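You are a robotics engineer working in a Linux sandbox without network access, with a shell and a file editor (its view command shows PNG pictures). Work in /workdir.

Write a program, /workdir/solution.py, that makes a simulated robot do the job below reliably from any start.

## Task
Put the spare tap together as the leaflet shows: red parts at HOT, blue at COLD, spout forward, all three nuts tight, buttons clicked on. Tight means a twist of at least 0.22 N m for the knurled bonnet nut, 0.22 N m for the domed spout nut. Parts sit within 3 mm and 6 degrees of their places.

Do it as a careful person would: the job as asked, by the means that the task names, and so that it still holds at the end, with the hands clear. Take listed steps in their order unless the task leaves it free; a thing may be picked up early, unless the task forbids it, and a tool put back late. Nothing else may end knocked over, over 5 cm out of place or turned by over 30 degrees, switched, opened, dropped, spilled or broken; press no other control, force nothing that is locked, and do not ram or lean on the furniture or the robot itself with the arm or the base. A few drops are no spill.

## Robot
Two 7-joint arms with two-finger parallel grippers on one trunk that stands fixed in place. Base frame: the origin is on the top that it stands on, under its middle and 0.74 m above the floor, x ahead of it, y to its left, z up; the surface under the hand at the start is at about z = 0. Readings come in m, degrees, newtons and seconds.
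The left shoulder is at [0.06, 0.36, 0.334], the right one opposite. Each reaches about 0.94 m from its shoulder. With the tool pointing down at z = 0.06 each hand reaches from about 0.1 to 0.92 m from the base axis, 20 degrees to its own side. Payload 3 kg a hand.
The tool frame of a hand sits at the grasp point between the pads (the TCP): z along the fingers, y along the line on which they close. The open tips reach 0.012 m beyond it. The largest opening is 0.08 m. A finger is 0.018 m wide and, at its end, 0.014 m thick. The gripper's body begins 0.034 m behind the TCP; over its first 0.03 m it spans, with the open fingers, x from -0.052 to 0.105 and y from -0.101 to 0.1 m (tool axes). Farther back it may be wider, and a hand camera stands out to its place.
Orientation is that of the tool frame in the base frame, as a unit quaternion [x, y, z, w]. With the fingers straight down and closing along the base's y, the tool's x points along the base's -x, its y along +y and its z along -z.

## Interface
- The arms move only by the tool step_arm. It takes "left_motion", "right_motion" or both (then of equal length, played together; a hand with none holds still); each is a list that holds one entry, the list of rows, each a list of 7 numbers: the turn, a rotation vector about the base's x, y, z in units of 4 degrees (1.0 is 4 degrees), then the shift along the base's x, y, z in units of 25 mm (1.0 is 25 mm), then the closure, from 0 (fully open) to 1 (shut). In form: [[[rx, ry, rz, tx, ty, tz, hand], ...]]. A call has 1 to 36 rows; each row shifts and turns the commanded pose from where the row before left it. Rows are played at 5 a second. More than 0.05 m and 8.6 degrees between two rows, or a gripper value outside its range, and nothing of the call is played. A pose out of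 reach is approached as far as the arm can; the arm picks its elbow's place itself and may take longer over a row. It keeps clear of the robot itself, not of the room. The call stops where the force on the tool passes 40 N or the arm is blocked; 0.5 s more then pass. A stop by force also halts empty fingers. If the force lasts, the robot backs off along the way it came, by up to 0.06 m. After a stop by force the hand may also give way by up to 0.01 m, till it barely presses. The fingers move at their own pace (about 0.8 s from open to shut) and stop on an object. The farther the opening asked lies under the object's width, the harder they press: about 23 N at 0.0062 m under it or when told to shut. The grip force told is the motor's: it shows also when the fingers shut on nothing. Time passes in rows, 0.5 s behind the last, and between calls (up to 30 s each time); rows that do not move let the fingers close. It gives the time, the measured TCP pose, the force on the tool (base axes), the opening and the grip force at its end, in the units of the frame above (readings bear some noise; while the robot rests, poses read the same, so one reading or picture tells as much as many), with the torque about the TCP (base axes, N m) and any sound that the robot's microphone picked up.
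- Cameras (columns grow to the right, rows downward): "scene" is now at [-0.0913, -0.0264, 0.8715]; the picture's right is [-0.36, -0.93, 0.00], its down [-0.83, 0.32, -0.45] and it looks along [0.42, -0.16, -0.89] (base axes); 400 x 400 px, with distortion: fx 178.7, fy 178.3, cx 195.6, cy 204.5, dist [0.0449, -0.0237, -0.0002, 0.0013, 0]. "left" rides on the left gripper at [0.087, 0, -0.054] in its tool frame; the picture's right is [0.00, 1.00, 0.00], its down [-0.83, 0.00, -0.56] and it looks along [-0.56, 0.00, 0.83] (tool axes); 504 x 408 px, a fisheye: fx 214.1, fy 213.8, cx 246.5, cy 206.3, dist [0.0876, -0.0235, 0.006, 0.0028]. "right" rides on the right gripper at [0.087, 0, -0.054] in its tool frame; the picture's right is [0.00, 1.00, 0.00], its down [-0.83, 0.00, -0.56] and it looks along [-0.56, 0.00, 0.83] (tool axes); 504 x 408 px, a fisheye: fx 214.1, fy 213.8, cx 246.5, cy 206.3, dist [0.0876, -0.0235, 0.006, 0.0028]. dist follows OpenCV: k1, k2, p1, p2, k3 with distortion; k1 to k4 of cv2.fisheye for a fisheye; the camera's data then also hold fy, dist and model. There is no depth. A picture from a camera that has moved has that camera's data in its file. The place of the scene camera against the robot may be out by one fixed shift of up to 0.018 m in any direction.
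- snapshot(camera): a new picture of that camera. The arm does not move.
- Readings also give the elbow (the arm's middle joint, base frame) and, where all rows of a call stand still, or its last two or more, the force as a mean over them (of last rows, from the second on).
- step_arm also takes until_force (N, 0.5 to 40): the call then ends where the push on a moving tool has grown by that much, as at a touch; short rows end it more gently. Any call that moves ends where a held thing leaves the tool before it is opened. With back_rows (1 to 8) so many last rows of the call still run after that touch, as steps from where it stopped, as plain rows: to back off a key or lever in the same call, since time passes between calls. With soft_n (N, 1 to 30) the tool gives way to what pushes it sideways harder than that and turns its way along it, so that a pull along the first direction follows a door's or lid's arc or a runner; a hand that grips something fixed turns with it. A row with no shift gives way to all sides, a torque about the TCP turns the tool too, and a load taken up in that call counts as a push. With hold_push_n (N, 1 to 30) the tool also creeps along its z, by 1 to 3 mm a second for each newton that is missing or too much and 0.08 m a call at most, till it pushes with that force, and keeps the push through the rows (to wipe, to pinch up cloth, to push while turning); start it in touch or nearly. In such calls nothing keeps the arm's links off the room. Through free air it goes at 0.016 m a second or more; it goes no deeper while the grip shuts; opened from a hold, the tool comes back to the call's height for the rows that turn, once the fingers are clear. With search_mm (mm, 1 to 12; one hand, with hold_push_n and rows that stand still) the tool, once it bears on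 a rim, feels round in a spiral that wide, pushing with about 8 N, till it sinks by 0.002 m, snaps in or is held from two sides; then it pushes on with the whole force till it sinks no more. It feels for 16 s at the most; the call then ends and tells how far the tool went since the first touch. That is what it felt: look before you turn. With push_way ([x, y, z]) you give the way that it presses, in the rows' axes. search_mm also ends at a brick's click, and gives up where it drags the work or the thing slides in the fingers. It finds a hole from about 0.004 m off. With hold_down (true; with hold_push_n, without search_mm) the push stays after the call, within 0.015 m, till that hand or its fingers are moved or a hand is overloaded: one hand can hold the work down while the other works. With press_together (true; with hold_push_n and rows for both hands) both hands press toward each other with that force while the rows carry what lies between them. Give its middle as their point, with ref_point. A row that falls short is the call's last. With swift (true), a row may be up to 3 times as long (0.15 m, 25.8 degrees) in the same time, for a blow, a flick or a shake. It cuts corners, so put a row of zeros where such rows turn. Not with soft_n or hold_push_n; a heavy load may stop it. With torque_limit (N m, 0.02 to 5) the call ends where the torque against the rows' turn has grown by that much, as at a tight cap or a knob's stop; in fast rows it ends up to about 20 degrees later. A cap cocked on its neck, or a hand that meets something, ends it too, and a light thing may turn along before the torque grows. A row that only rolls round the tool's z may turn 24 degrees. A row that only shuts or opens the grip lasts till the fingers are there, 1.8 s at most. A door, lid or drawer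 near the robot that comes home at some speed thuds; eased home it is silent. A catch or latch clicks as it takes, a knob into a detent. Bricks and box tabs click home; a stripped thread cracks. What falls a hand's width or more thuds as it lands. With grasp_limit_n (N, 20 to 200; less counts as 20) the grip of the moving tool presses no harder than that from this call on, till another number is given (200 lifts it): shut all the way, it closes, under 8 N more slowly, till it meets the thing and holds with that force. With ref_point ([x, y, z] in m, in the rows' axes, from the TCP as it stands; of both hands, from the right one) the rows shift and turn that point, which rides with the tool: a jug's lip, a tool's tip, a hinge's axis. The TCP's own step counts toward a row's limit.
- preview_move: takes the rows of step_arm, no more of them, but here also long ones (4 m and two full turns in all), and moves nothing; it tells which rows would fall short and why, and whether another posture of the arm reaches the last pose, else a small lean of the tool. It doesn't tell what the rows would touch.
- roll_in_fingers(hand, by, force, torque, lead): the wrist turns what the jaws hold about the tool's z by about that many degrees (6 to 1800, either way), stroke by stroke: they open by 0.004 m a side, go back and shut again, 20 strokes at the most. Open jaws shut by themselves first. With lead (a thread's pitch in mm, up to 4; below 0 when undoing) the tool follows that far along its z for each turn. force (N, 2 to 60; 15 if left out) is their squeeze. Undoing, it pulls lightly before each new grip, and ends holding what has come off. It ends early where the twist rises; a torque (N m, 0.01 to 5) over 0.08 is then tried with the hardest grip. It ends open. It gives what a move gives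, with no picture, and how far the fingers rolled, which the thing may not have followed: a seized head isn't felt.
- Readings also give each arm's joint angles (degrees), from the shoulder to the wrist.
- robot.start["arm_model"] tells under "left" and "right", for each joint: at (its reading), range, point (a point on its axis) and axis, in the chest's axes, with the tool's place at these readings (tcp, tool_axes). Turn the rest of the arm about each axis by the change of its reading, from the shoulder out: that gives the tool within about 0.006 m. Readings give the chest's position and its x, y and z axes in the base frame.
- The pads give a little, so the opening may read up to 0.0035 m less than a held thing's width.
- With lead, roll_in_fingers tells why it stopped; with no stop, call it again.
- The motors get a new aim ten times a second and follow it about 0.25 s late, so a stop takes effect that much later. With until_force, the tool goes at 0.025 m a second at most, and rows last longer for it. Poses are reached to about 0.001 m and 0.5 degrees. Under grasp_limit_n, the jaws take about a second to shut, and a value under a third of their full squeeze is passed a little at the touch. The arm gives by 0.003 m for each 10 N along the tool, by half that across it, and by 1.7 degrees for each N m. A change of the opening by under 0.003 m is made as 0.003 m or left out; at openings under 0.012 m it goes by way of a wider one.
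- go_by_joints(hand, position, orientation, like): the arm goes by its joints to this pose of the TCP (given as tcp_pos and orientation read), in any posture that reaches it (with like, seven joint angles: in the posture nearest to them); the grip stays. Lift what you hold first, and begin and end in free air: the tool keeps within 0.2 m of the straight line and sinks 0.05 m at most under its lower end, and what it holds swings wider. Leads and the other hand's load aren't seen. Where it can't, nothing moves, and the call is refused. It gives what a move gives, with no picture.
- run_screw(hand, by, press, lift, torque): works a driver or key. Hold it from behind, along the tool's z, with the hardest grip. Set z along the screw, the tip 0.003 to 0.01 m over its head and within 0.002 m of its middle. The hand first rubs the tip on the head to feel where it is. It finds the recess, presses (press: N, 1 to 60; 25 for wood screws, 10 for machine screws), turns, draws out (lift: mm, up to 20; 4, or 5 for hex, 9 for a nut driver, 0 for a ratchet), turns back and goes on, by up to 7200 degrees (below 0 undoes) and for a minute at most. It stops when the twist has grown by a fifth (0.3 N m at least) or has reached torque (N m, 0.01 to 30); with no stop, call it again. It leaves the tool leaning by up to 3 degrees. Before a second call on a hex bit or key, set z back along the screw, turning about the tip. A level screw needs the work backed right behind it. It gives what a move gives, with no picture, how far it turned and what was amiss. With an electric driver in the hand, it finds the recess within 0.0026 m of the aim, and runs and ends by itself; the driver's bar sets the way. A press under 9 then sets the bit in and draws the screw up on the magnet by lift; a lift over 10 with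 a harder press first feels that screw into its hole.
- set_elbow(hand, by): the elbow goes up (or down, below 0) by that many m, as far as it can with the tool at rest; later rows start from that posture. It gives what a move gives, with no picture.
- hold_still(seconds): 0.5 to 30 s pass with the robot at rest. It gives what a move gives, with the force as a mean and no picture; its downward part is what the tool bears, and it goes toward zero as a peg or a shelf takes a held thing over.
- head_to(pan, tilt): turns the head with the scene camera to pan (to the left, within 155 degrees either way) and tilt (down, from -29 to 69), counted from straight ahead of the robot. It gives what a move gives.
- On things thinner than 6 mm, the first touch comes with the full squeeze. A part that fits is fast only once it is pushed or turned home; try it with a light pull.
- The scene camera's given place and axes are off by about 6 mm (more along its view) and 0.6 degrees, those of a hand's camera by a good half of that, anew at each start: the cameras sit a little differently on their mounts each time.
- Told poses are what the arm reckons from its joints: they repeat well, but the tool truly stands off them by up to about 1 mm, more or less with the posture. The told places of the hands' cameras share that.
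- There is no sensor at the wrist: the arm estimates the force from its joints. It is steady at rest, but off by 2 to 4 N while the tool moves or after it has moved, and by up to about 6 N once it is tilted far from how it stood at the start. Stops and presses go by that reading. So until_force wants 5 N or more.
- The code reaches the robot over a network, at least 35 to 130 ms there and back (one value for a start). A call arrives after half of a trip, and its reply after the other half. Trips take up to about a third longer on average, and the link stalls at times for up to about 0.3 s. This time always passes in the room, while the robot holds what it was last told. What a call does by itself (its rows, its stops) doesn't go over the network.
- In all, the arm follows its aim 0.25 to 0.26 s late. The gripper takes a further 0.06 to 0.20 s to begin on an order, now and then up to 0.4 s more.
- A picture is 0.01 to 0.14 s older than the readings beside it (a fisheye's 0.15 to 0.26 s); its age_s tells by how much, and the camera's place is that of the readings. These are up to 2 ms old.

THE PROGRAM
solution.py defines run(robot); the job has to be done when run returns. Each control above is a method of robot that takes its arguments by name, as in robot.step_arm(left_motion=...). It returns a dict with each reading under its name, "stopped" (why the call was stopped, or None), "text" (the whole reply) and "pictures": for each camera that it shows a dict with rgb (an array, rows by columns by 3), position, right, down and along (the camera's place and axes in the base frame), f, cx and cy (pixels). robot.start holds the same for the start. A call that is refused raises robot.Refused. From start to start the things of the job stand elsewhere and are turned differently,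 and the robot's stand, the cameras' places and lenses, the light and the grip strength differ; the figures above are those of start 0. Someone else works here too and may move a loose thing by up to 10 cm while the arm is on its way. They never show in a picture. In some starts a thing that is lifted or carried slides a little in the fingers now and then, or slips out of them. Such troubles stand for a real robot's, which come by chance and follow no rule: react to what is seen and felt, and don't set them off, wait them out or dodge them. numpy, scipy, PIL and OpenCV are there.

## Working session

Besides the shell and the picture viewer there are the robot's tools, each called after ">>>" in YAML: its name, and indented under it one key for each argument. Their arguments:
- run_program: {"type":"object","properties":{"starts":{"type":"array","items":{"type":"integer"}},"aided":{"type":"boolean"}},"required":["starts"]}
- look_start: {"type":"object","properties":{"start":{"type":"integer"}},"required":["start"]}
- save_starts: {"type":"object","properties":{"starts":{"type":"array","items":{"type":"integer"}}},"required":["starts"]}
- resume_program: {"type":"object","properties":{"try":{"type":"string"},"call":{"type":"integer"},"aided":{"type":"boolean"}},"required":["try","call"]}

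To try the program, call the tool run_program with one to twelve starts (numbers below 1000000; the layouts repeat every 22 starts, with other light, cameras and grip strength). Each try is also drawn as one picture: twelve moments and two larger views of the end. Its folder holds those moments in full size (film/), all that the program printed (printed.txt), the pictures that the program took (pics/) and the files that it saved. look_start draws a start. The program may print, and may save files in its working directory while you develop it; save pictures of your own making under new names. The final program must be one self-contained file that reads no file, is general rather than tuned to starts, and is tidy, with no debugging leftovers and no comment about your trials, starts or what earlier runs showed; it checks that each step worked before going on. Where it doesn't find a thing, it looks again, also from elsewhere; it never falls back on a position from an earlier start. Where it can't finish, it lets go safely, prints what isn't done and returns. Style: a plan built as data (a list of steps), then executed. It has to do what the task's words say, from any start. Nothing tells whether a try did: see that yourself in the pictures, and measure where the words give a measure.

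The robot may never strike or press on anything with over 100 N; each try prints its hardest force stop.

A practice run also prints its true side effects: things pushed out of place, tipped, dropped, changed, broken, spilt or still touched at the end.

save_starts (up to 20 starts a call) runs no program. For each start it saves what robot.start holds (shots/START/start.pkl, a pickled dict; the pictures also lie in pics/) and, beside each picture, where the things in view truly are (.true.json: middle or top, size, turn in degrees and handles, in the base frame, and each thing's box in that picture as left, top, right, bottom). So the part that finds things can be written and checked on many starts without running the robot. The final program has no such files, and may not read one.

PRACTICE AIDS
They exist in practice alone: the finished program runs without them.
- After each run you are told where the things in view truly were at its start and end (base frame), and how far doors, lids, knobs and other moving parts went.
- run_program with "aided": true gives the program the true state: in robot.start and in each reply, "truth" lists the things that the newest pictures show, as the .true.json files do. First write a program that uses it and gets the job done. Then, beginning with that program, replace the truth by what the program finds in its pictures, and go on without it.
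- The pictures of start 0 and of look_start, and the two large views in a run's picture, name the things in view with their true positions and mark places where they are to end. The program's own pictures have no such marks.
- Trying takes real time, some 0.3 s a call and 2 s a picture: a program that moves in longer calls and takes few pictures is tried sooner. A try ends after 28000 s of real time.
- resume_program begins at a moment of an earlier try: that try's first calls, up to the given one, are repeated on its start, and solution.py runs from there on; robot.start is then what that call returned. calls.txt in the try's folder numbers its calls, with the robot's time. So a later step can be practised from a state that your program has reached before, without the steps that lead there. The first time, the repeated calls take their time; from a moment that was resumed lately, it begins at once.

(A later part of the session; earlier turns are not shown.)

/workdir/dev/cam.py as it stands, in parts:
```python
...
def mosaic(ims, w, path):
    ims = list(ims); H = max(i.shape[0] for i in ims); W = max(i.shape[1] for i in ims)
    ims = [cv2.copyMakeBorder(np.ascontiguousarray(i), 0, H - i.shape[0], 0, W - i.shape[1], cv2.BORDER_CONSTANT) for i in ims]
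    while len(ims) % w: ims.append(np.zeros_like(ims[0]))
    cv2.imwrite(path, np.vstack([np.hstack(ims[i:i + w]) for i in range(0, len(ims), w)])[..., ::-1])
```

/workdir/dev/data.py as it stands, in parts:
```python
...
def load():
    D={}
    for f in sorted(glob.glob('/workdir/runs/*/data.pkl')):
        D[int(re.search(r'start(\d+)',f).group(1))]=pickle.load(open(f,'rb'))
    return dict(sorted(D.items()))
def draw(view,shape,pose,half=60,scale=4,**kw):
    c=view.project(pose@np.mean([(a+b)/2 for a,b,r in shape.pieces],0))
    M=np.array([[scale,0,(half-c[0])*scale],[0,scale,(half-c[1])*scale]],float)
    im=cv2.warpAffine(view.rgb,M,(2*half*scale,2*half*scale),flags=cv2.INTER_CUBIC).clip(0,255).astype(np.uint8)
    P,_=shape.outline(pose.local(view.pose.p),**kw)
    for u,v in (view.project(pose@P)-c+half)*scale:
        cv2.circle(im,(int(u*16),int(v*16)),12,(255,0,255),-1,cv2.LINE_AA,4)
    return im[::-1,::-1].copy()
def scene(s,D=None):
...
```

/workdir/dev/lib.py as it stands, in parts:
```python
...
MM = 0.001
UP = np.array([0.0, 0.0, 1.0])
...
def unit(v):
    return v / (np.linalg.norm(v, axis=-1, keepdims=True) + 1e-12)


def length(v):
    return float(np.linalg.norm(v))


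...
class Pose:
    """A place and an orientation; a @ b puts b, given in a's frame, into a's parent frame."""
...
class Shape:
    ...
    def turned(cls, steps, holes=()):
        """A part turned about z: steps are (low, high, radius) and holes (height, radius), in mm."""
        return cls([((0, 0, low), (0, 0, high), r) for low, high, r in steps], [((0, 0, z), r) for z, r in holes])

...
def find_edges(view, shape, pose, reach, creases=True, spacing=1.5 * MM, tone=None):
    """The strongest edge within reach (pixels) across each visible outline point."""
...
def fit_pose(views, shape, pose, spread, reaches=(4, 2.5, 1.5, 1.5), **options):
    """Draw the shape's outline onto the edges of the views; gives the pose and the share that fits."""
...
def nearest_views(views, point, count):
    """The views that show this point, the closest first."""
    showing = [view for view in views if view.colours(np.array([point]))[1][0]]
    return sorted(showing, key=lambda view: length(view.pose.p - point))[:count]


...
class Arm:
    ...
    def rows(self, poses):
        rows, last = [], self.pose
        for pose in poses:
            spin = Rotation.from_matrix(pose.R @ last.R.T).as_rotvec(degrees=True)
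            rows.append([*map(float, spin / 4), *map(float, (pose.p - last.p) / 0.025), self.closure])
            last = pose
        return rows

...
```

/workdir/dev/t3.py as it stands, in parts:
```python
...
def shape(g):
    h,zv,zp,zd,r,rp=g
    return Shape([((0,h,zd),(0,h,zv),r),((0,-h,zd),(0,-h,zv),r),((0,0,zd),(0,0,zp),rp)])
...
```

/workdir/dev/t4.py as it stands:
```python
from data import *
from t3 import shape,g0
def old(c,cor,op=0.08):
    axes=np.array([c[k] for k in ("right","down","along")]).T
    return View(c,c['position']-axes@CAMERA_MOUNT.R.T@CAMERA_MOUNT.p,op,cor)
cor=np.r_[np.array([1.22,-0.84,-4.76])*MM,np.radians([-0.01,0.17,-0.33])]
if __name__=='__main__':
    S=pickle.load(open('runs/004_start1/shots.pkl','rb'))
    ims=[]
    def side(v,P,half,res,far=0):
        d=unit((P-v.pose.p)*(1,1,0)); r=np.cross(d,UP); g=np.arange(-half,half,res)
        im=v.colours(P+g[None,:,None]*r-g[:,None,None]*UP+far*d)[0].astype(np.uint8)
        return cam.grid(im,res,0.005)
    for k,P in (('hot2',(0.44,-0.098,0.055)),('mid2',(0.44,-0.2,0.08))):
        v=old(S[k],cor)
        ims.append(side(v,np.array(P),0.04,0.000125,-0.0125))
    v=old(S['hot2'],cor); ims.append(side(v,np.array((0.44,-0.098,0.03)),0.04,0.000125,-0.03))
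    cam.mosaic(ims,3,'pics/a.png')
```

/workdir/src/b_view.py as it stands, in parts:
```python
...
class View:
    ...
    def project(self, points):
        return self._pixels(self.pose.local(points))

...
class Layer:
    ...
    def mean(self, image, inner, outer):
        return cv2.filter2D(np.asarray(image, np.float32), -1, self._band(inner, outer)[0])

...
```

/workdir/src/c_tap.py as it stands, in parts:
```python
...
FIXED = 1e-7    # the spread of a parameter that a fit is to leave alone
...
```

View /workdir/pics/a.png

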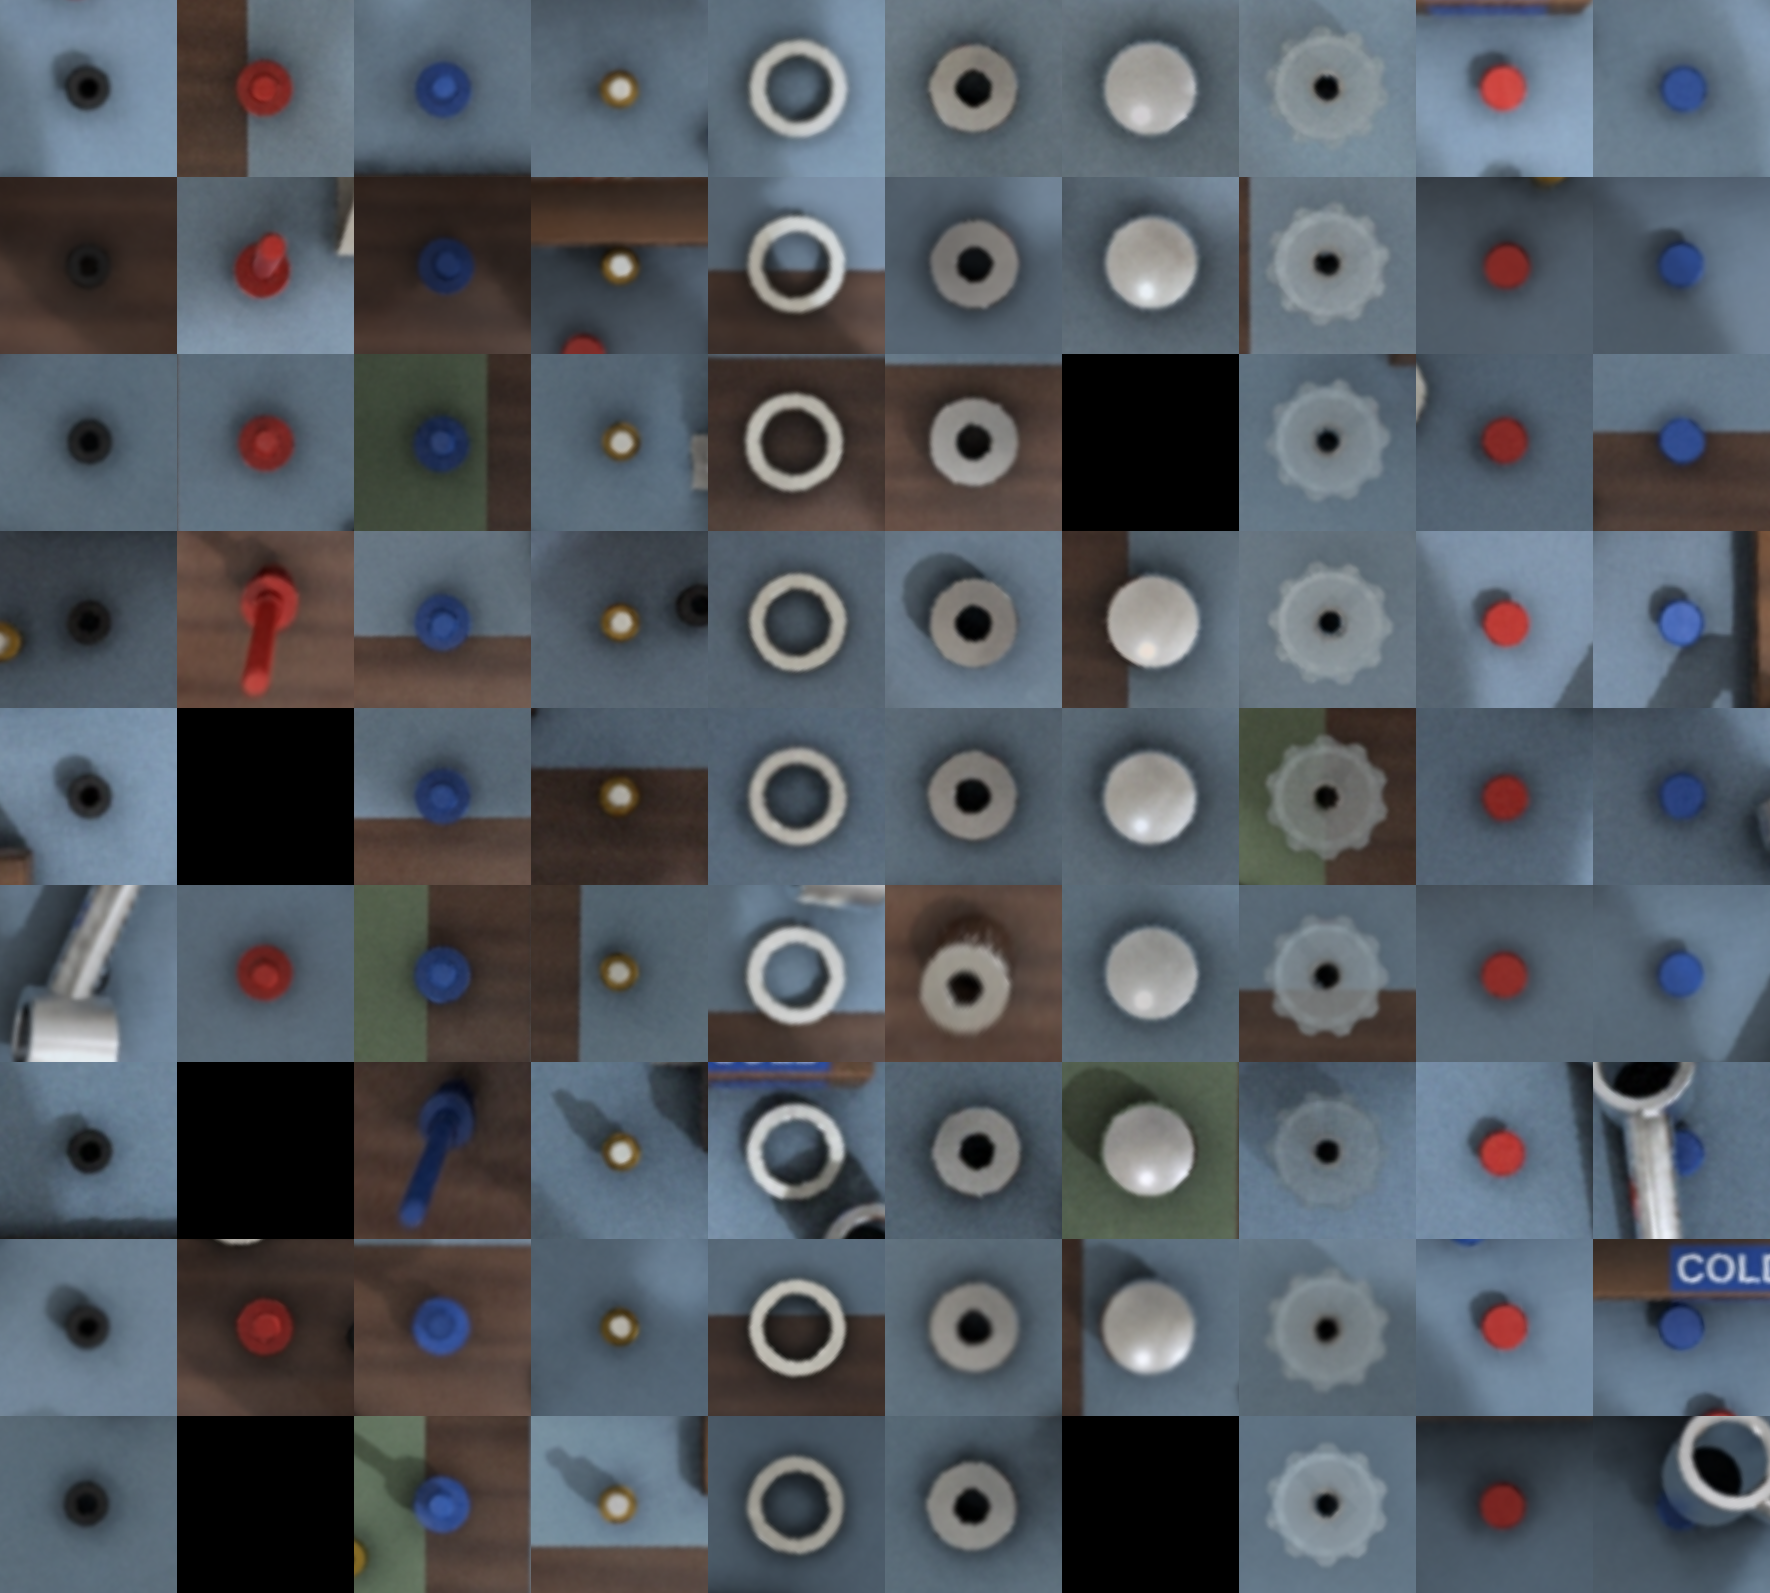

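```bash
cd /workdir && cat > dev/t9.py <<'E'
from data import *
from t4 import old,cor
D=load(); SC={s:scene(s,D) for s in D}
S5=pickle.load(open('runs/005_start1/shots.pkl','rb'))
def fit_shape(mk,g,inst,reaches=(2,2,1.5,1.5,1.5)):
    g=np.array(g,float); inst=[list(i) for i in inst]
    for reach in reaches:
        S=mk(g); rows=[];res=[];ws=[];tot=[]
        for i,(W,P0) in enumerate(inst):
            P0,sh=fit_pose(W,S,P0,[.002]*2+[FIXED]*4,(reach,)); inst[i][1]=P0; tot.append(sh)
            for v in W:
                e=find_edges(v,S,P0,reach); P=e.points
                if len(P)<5: continue
                R=np.hypot(P[:,0],P[:,1]); rad=unit(P*(1,1,0))
                def tab(S): return np.array([(a[2],b[2],r) for a,b,r in S.pieces]+[(c[2],c[2]+1e-9,r) for c,r in S.holes])
                T=tab(S); d=abs(R[:,None]-T[:,2])+np.maximum(np.maximum(T[:,0]-P[:,2:],P[:,2:]-T[:,1]),0); k=d.argmin(1); t=np.clip((P[:,2]-T[k,0])/(T[k,1]-T[k,0]),0,1)
                def m(g,x):
                    T=tab(mk(g))[k]; Q=rad*T[:,2:]+np.outer(T[:,0]+t*(T[:,1]-T[:,0]),UP)
                    return ((v.project((P0+x)@Q)-e.found)*e.normals).sum(1)
                m0=m(g,np.zeros(3)); J=np.zeros((len(P),len(g)+2*len(inst)))
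                for j in range(len(g)): J[:,j]=(m(g+0.01*np.eye(len(g))[j],np.zeros(3))-m0)/0.01
                for j in range(2): J[:,len(g)+2*i+j]=(m(g,1e-5*np.eye(3)[j])-m0)/1e-2
                rows.append(J);res.append(m0);ws.append(e.weights)
        J=np.vstack(rows);m0=np.concatenate(res);w=np.concatenate(ws); x=np.zeros(J.shape[1])
        for _ in range(8):
            tr=w/(1+((m0+J@x)/0.6)**2); x=-np.linalg.solve(J.T@(J*tr[:,None])+2*np.eye(len(x)),J.T@(tr*m0))
        g=g+x[:len(g)]
    return g,np.mean(tot),inst
class Sh(Shape):
    def _surface(s,sp): return None,None,None
K=dict(cart=('cartridge',lambda g:Sh.turned([(0,g[0],g[1]),(g[0],g[2],g[3]),(g[2],g[4],g[5]),(g[4],g[6],g[7])]),[14,8.5,17,12,19,6,60,4.2]),
 div=('diverter',lambda g:Sh.turned([(0,g[0],g[1]),(g[0],g[2],g[3])]),[22,7.1,34,4.1]),
 seat=('seat',lambda g:Sh.turned([(0,g[0],g[1])],[(g[0],g[2])]),[12,8.8,4]),
 button=('button',lambda g:Sh.turned([(g[2],g[0],g[1])]),[10,8.8,0]),
 ring=('ring',lambda g:Sh.turned([(0,g[0],g[1])],[(0,g[2]),(g[0],g[2])]),[8,19,13]),
 dome=('domed',lambda g:Sh.turned([(0,g[0],g[1])]),[22,18.5]),
 knob=('knob',lambda g:Sh.turned([(0,g[0],g[1]),(g[0],g[2],g[3])],[(g[4],g[5])]),[6,20,31,21.5,32,4.6]),
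 nut=('bonnet',lambda g:Sh.turned([(0,g[0],g[1])],[(g[2],g[3])]),[16,17.2,16,7]))
ims=[]
for nm,(key,mk,g) in K.items():
    inst=[]
    for s in (1,3,4,7,13):
        V,tap,T,C=SC[s]
        for t in T:
            if key in t['name'] and t['size'][0]<0.05 and 'bridge' not in t['name']:
                c=np.array(t['centre'])*(1,1,0); inst.append(([v for v in nearest_views(V,c,8) if length(v.pose.p-c)<0.27][:4],Pose(c)))
    inst=[i for i in inst if len(i[0])>1][:6]
    V=[old(S5[nm+k],cor,0.08) for k in ('_top','_over','_at')]
    inst+=[(V,Pose(S5[nm+'_top']['c']*(1,1,0)))]
    g,sh,I=fit_shape(mk,g,inst); print(nm,g.round(1),round(sh,2),len(inst),'err',np.std([(a[1].p-b[1].p)[:2]*1000 for a,b in zip(I,inst)],0))
    h=60 if nm in('cart','knob') else 40
    ims+=[draw(V[2],mk(g),I[-1][1],h,480//(2*h),spacing=2.5*MM)]
cam.mosaic(ims,4,'pics/a.png')
E
time python dev/t9.py
```

```text
cart [15.3  8.5 15.3 12.1 18.   5.3 58.4  4.4] 0.37 7 err [0.45 0.43]
div [21.   7.3 33.1  3.9] 0.4 6 err [0.39 0.38]
seat [10.6  8.7  3.8] 0.44 7 err [0.65 0.41]
button [ 9.   8.5 -0. ] 0.36 7 err [0.69 0.41]
ring [ 7.  18.9 13.4] 0.54 7 err [0.48 0.36]
dome [22.7 17.2] 0.4 6 err [0.5 0.5]
knob [ 5.1 20.4 29.4 22.6 31.9  4.4] 0.25 7 err [0.44 0.39]
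nut [15.  16.8 15.   6.7] 0.5 7 err [0.46 0.51]
real	0m24.345s
user	0m22.459s
sys	0m4.064s
```

View /workdir/pics/a.png

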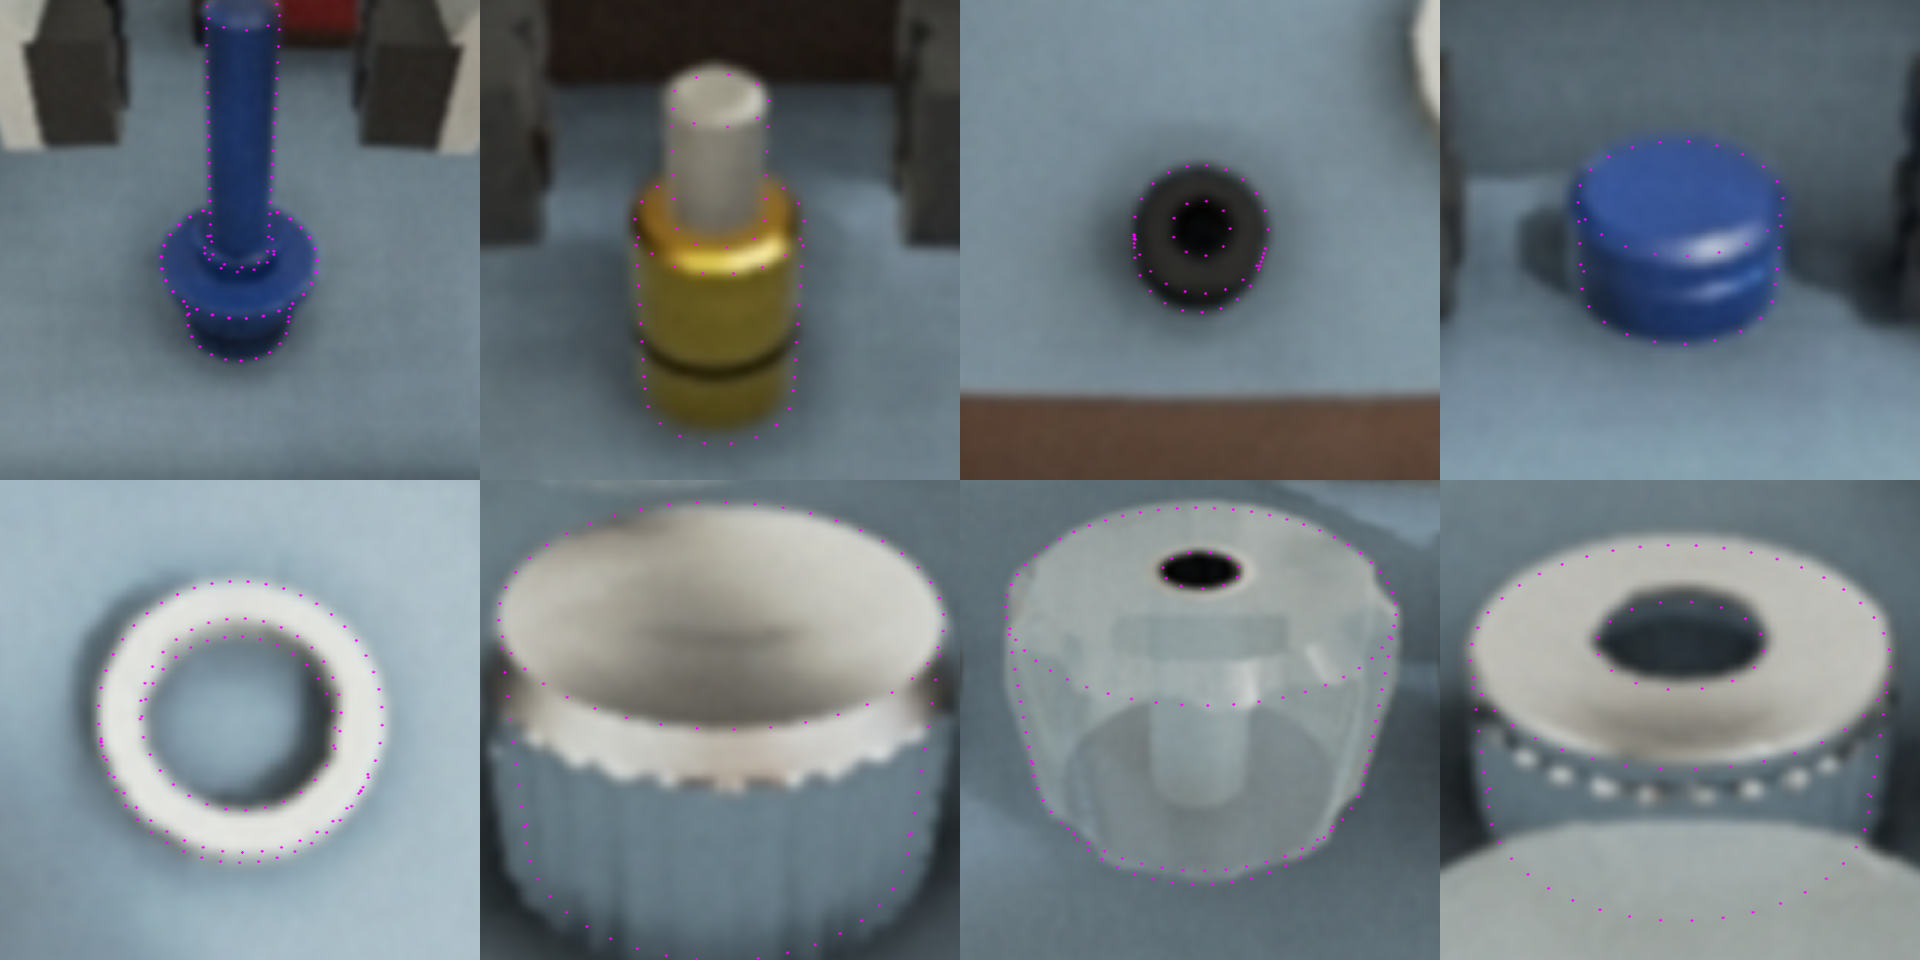

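```bash
cd /workdir && ls -la && wc -l src/* dev/*.py && cat dev/build.sh
```

```text
total 68
drwxr-xr-x  8 agent agent  4096 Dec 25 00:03 .
drwxr-xr-x 22 root  root   4096 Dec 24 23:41 ..
drwxr-xr-x  2 agent agent  4096 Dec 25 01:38 dev
drwxr-xr-x  2 agent agent  4096 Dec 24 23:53 pics
drwxr-xr-x 29 agent agent  4096 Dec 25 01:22 runs
drwxr-xr-x 22 agent agent  4096 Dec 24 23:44 shots
-rw-r--r--  1 agent agent 30134 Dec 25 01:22 solution.py
drwxr-xr-x  2 agent agent  4096 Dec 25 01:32 src
drwxr-xr-x  3 agent agent  4096 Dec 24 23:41 start0
   87 src/a_head.py
  169 src/b_view.py
  188 src/b_wfit.py
   72 src/c_tap.py
   83 src/e_spout.py
  122 src/g_arm.py
   44 dev/arm0.py
   40 dev/base.py
   54 dev/cam.py
   54 dev/collect.py
   33 dev/data.py
   13 dev/fk.py
  721 dev/lib.py
    8 dev/show.py
    9 dev/t1.py
   34 dev/t2.py
   42 dev/t3.py
   18 dev/t4.py
   14 dev/t5.py
   10 dev/t6.py
   10 dev/t7.py
    9 dev/t8.py
   53 dev/t9.py
   66 dev/x0.py
    7 dev/x1.py
 1960 total
#!/bin/bash
# usage: build.sh out extra...
cd /workdir; out=$1; shift; cat src/[a-y]_*.py "$@" > $out
```

```bash
cd /workdir && cat src/a_head.py src/b_view.py
```

```text
"""Assemble the spare tap as its leaflet shows.

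The hand cameras survey the table, find the tap and calibrate themselves on
its three brass ports. The leaflet is held as a list of steps; each step finds
its part, picks it, fits it and checks the result before the next one begins.

Lengths are in metres and angles in degrees, in the robot's base frame, unless
a table says millimetres.
"""
import itertools
from dataclasses import dataclass, field

import cv2
import numpy as np
from scipy import ndimage, optimize
from scipy.spatial.transform import Rotation

MM = 0.001
UP = np.array([0.0, 0.0, 1.0])


class Trouble(Exception):
    """Something did not go as it should; the step may be tried again."""


# ---------------------------------------------------------------- geometry

def vec(*values):
    return np.array(values, float)


def unit(v):
    return v / (np.linalg.norm(v, axis=-1, keepdims=True) + 1e-12)


def length(v):
    return float(np.linalg.norm(v))


def turn(axis, degrees):
    """Rotation matrix about 'x', 'y', 'z' or a vector."""
    axis = np.eye(3)["xyz".index(axis)] if isinstance(axis, str) else unit(axis)
    return Rotation.from_rotvec(axis * degrees, degrees=True).as_matrix()


def wrap(degrees):
    return (degrees + 180.0) % 360.0 - 180.0


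def bearing(v):
    return float(np.degrees(np.arctan2(v[1], v[0])))


def angle_between(a, b):
    return float(np.degrees(np.arccos(np.clip(unit(a) @ unit(b), -1, 1))))


@dataclass
class Pose:
    """A place and an orientation; a @ b puts b, given in a's frame, into a's parent frame."""
    p: np.ndarray
    R: np.ndarray = field(default_factory=lambda: np.eye(3))

    def __matmul__(self, other):
        if isinstance(other, Pose):
            return Pose(self.p + self.R @ other.p, self.R @ other.R)
        return self.p + np.asarray(other) @ self.R.T

    def __add__(self, shift):
        return Pose(self.p + shift, self.R)

    def inverse(self):
        return Pose(-self.R.T @ self.p, self.R.T)

    def local(self, points):
        return (np.asarray(points) - self.p) @ self.R

    def nudged(self, change):
        """Shifted by change[:3] and turned about its own origin by change[3:] (radians)."""
        return Pose(self.p + change[:3], Rotation.from_rotvec(change[3:]).as_matrix() @ self.R)


def pointing_down(yaw=0.0, pitch=0.0, roll=0.0):
    """Tool orientation; the camera looks along yaw, and pitch raises it over the fingers."""
    return turn("z", yaw) @ turn("x", roll) @ turn("y", pitch) @ np.diag([-1.0, 1.0, -1.0])


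# ---------------------------------------------------------------- pictures

CAMERA_MOUNT = Pose(vec(0.087, 0, -0.0534), np.array([[0, -0.8268, -0.5625], [1, 0, 0], [0, -0.5625, 0.8268]]))
FIELD_OF_VIEW = 1.10    # radians from the optical axis


def hand_boxes(opening):
    """The hand as boxes in the tool frame: (low corner, high corner)."""
    gap = opening / 2 / MM
    boxes = [((-23, -103, -70), (23, 103, -34)), ((-32, -103, -108), (32, 103, -60)),
             ((-54, -18, -80), (-28, 18, -42)), ((72, -15, -83), (108, 15, -46)),
             ((28, -6, -100), (75, 6, -66)), ((-47, -47, -215), (47, 47, -108)),
             ((-25, -92, -152), (25, 92, -108))]
    for near, far, low, high, half in ((0, 15, -8, 12, 9.5), (4, 21, -18, -6, 10), (10, 27, -34, -16, 11)):
        boxes.append(((-half, gap + near, low), (half, gap + far, high)))
        boxes.append(((-half, -gap - far, low), (half, -gap - near, high)))
    return np.array(boxes, float) * MM


def box_points(low, high, spacing):
    axes = [np.linspace(a, b, int(np.ceil((b - a) / spacing)) + 1) for a, b in zip(low, high)]
    grid = np.stack(np.meshgrid(*axes, indexing="ij"), -1)
    skin = np.ones(grid.shape[:3], bool)
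    skin[1:-1, 1:-1, 1:-1] = False
    return grid[skin]


def look_up(image, pixels):
    """Bilinear samples of an image at pixel positions of any shape."""
    flat = np.asarray(pixels, np.float32).reshape(-1, 2)
    count = len(flat)
    flat = np.pad(flat, ((0, -count % 256 + 256), (0, 0))).reshape(-1, 256, 2)
    out = cv2.remap(image, flat, None, cv2.INTER_LINEAR)
    return out.reshape((-1,) + image.shape[2:])[:count].reshape(np.shape(pixels)[:-1] + image.shape[2:])


def edge_grain(rgb, scale):
    """Edges of either polarity as cosine and sine of twice their normal's angle from the rows' direction."""
    tone = np.log(rgb + 20)
    dx, dy = (cv2.Sobel(tone, cv2.CV_32F, *order, scale=0.125 * scale) for order in ((0, 1), (1, 0)))
    strength = (dx * dx + dy * dy).sum(-1) + 0.04 ** 2
    return (dx * dx - dy * dy).sum(-1) / strength, 2 * (dx * dy).sum(-1) / strength


class View:
    """A hand camera's picture with its fisheye lens and its place."""

    def __init__(self, picture, tool_place, opening, correction, gain=1.0):
        axes = np.array([picture[k] for k in ("right", "down", "along")], float).T
        self.tool = Pose(tool_place, axes @ CAMERA_MOUNT.R.T)
        self.told = self.tool @ CAMERA_MOUNT
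        self.focus = vec(picture["f"], picture["fy"])
        self.middle = vec(picture["cx"], picture["cy"])
        self.lens = np.append(np.array(picture["dist"], float)[::-1], 1.0)
        self.rgb = cv2.GaussianBlur(np.asarray(picture["rgb"] * gain, np.float32), (0, 0), 0.6)
        self.grain = cv2.GaussianBlur(np.dstack(edge_grain(self.rgb, 1.0)), (0, 0), 0.8)
        self.correct(correction)
        self.free = self._free_pixels(opening)

    def correct(self, correction):
        """Apply the camera's offset from its told place, given in its own frame."""
        self.pose = self.told @ Pose(np.zeros(3)).nudged(correction)

    def _pixels(self, q):
        radial = np.hypot(q[..., 0], q[..., 1]) + 1e-12
        theta = np.minimum(np.arctan2(radial, q[..., 2]), 1.5)
        scale = theta * np.polyval(self.lens, theta ** 2) / radial
        return self.middle + self.focus * q[..., :2] * scale[..., None]

    def project(self, points):
        return self._pixels(self.pose.local(points))

    def _free_pixels(self, opening):
        """1 where the picture shows the room, 0 on the hand and outside the lens."""
        free = np.zeros(self.rgb.shape[:2], np.uint8)
        radius = self.focus[0] * FIELD_OF_VIEW * np.polyval(self.lens, FIELD_OF_VIEW ** 2)
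        cv2.circle(free, tuple(int(v) for v in self.middle), int(radius), 1, -1)
        hand = np.zeros_like(free)
        camera = self.tool.inverse() @ self.pose
        boxes = hand_boxes(opening)
        for low, high in (*boxes[:2], *boxes[-6:]):
            for u, v in self._pixels(camera.local(box_points(low, high, 3 * MM))):
                cv2.circle(hand, (int(u + 0.5), int(v + 0.5)), 3, 1, -1)
        free[cv2.morphologyEx(hand, cv2.MORPH_CLOSE, np.ones((9, 9), np.uint8)) > 0] = 0
        free[:2] = free[-2:] = free[:, :2] = free[:, -2:] = 0
        return free.astype(np.float32)

    def colours(self, points):
        """The colours at these points, and whether the picture shows them."""
        pixels = self.project(points)
        return look_up(self.rgb, pixels), look_up(self.free, pixels) > 0.99


class Grid:
    """Cells over a rectangle of the table; rows run along x, columns along y."""

    def __init__(self, low, high, cell):
        self.low, self.cell = np.array(low[:2], float), cell
        self.xy = np.stack(np.meshgrid(np.arange(low[0], high[0], cell), np.arange(low[1], high[1], cell),
                                       indexing="ij"), -1)
        self.shape = self.xy.shape[:2]

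    @classmethod
    def around(cls, centre, reach, cell):
        return cls(np.array(centre[:2]) - reach, np.array(centre[:2]) + reach, cell)

    def at_height(self, z):
        return np.dstack([self.xy, np.full(self.shape, z)])

    def read(self, image, points):
        return look_up(np.asarray(image, np.float32), ((points[..., :2] - self.low) / self.cell)[..., ::-1])

    def peaks(self, score, apart, least):
        """Local maxima as (score, xy), the best first."""
        top = (score == ndimage.maximum_filter(score, int(apart / self.cell) * 2 + 1)) & (score > least)
        return sorted(((float(score[i, j]), self.xy[i, j]) for i, j in np.argwhere(top)), key=lambda t: -t[0])


def ramp(value, zero, one):
    return np.clip((value - zero) / (one - zero), 0, 1)


def shade(name, rgb):
    """How well colours fit a named shade, from 0 to 1."""
    r, g, b = np.moveaxis(rgb, -1, 0) + 6
    if name == "brass":
        return ramp(g / b, 1.7, 2.3) * ramp(g / r, 0.55, 0.68)
    if name == "red":
        return ramp(r / np.maximum(g, b), 1.6, 2.1) * ramp(b / g, 0.55, 0.75)
    if name == "blue":
        return ramp(b / r, 1.6, 2.0) * ramp(b / g, 1.25, 1.45)
    tint = np.hypot(np.log(b / r), np.log(g * g / (b * r)))
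    if name == "black":
        return ramp(g, 75, 50) * ramp(tint, 0.45, 0.25)
    if name == "pale":
        return ramp(tint, 0.24, 0.12) * ramp(g, 70, 110)
    raise ValueError(name)


class Layer:
    """One view laid flat on a level plane, with evidence for circles and colours in it."""

    def __init__(self, view, grid, z):
        points = grid.at_height(z)
        self.cell = grid.cell
        self.rgb, shown = view.colours(points)
        self.shown = shown.astype(np.float32)
        sight = view.pose.p - points
        distance = np.linalg.norm(sight, axis=-1)
        self.weight = (np.maximum(sight[..., 2], 0) / distance) ** 3 / distance ** 2
        self.edge = edge_grain(self.rgb, MM / grid.cell)

    def _band(self, inner, outer):
        steps = np.arange(-int(outer / self.cell) - 1, int(outer / self.cell) + 2) * self.cell
        x, y = np.meshgrid(steps, steps, indexing="ij")
        radius = np.hypot(x, y)
        band = ramp(radius, inner - self.cell / 2, inner + self.cell / 2) * ramp(radius, outer + self.cell / 2, outer - self.cell / 2)
        return (band / band.sum()).astype(np.float32), np.arctan2(y, x)

    def mean(self, image, inner, outer):
        return cv2.filter2D(np.asarray(image, np.float32), -1, self._band(inner, outer)[0])

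    def circle(self, radius):
        """How much of a circle of this radius about each cell is drawn by edges."""
        band, angle = self._band(radius - 0.7 * MM, radius + 0.7 * MM)
        return sum(cv2.filter2D(part, -1, (band * wave(2 * angle)).astype(np.float32))
                   for part, wave in zip(self.edge, (np.cos, np.sin)))
```

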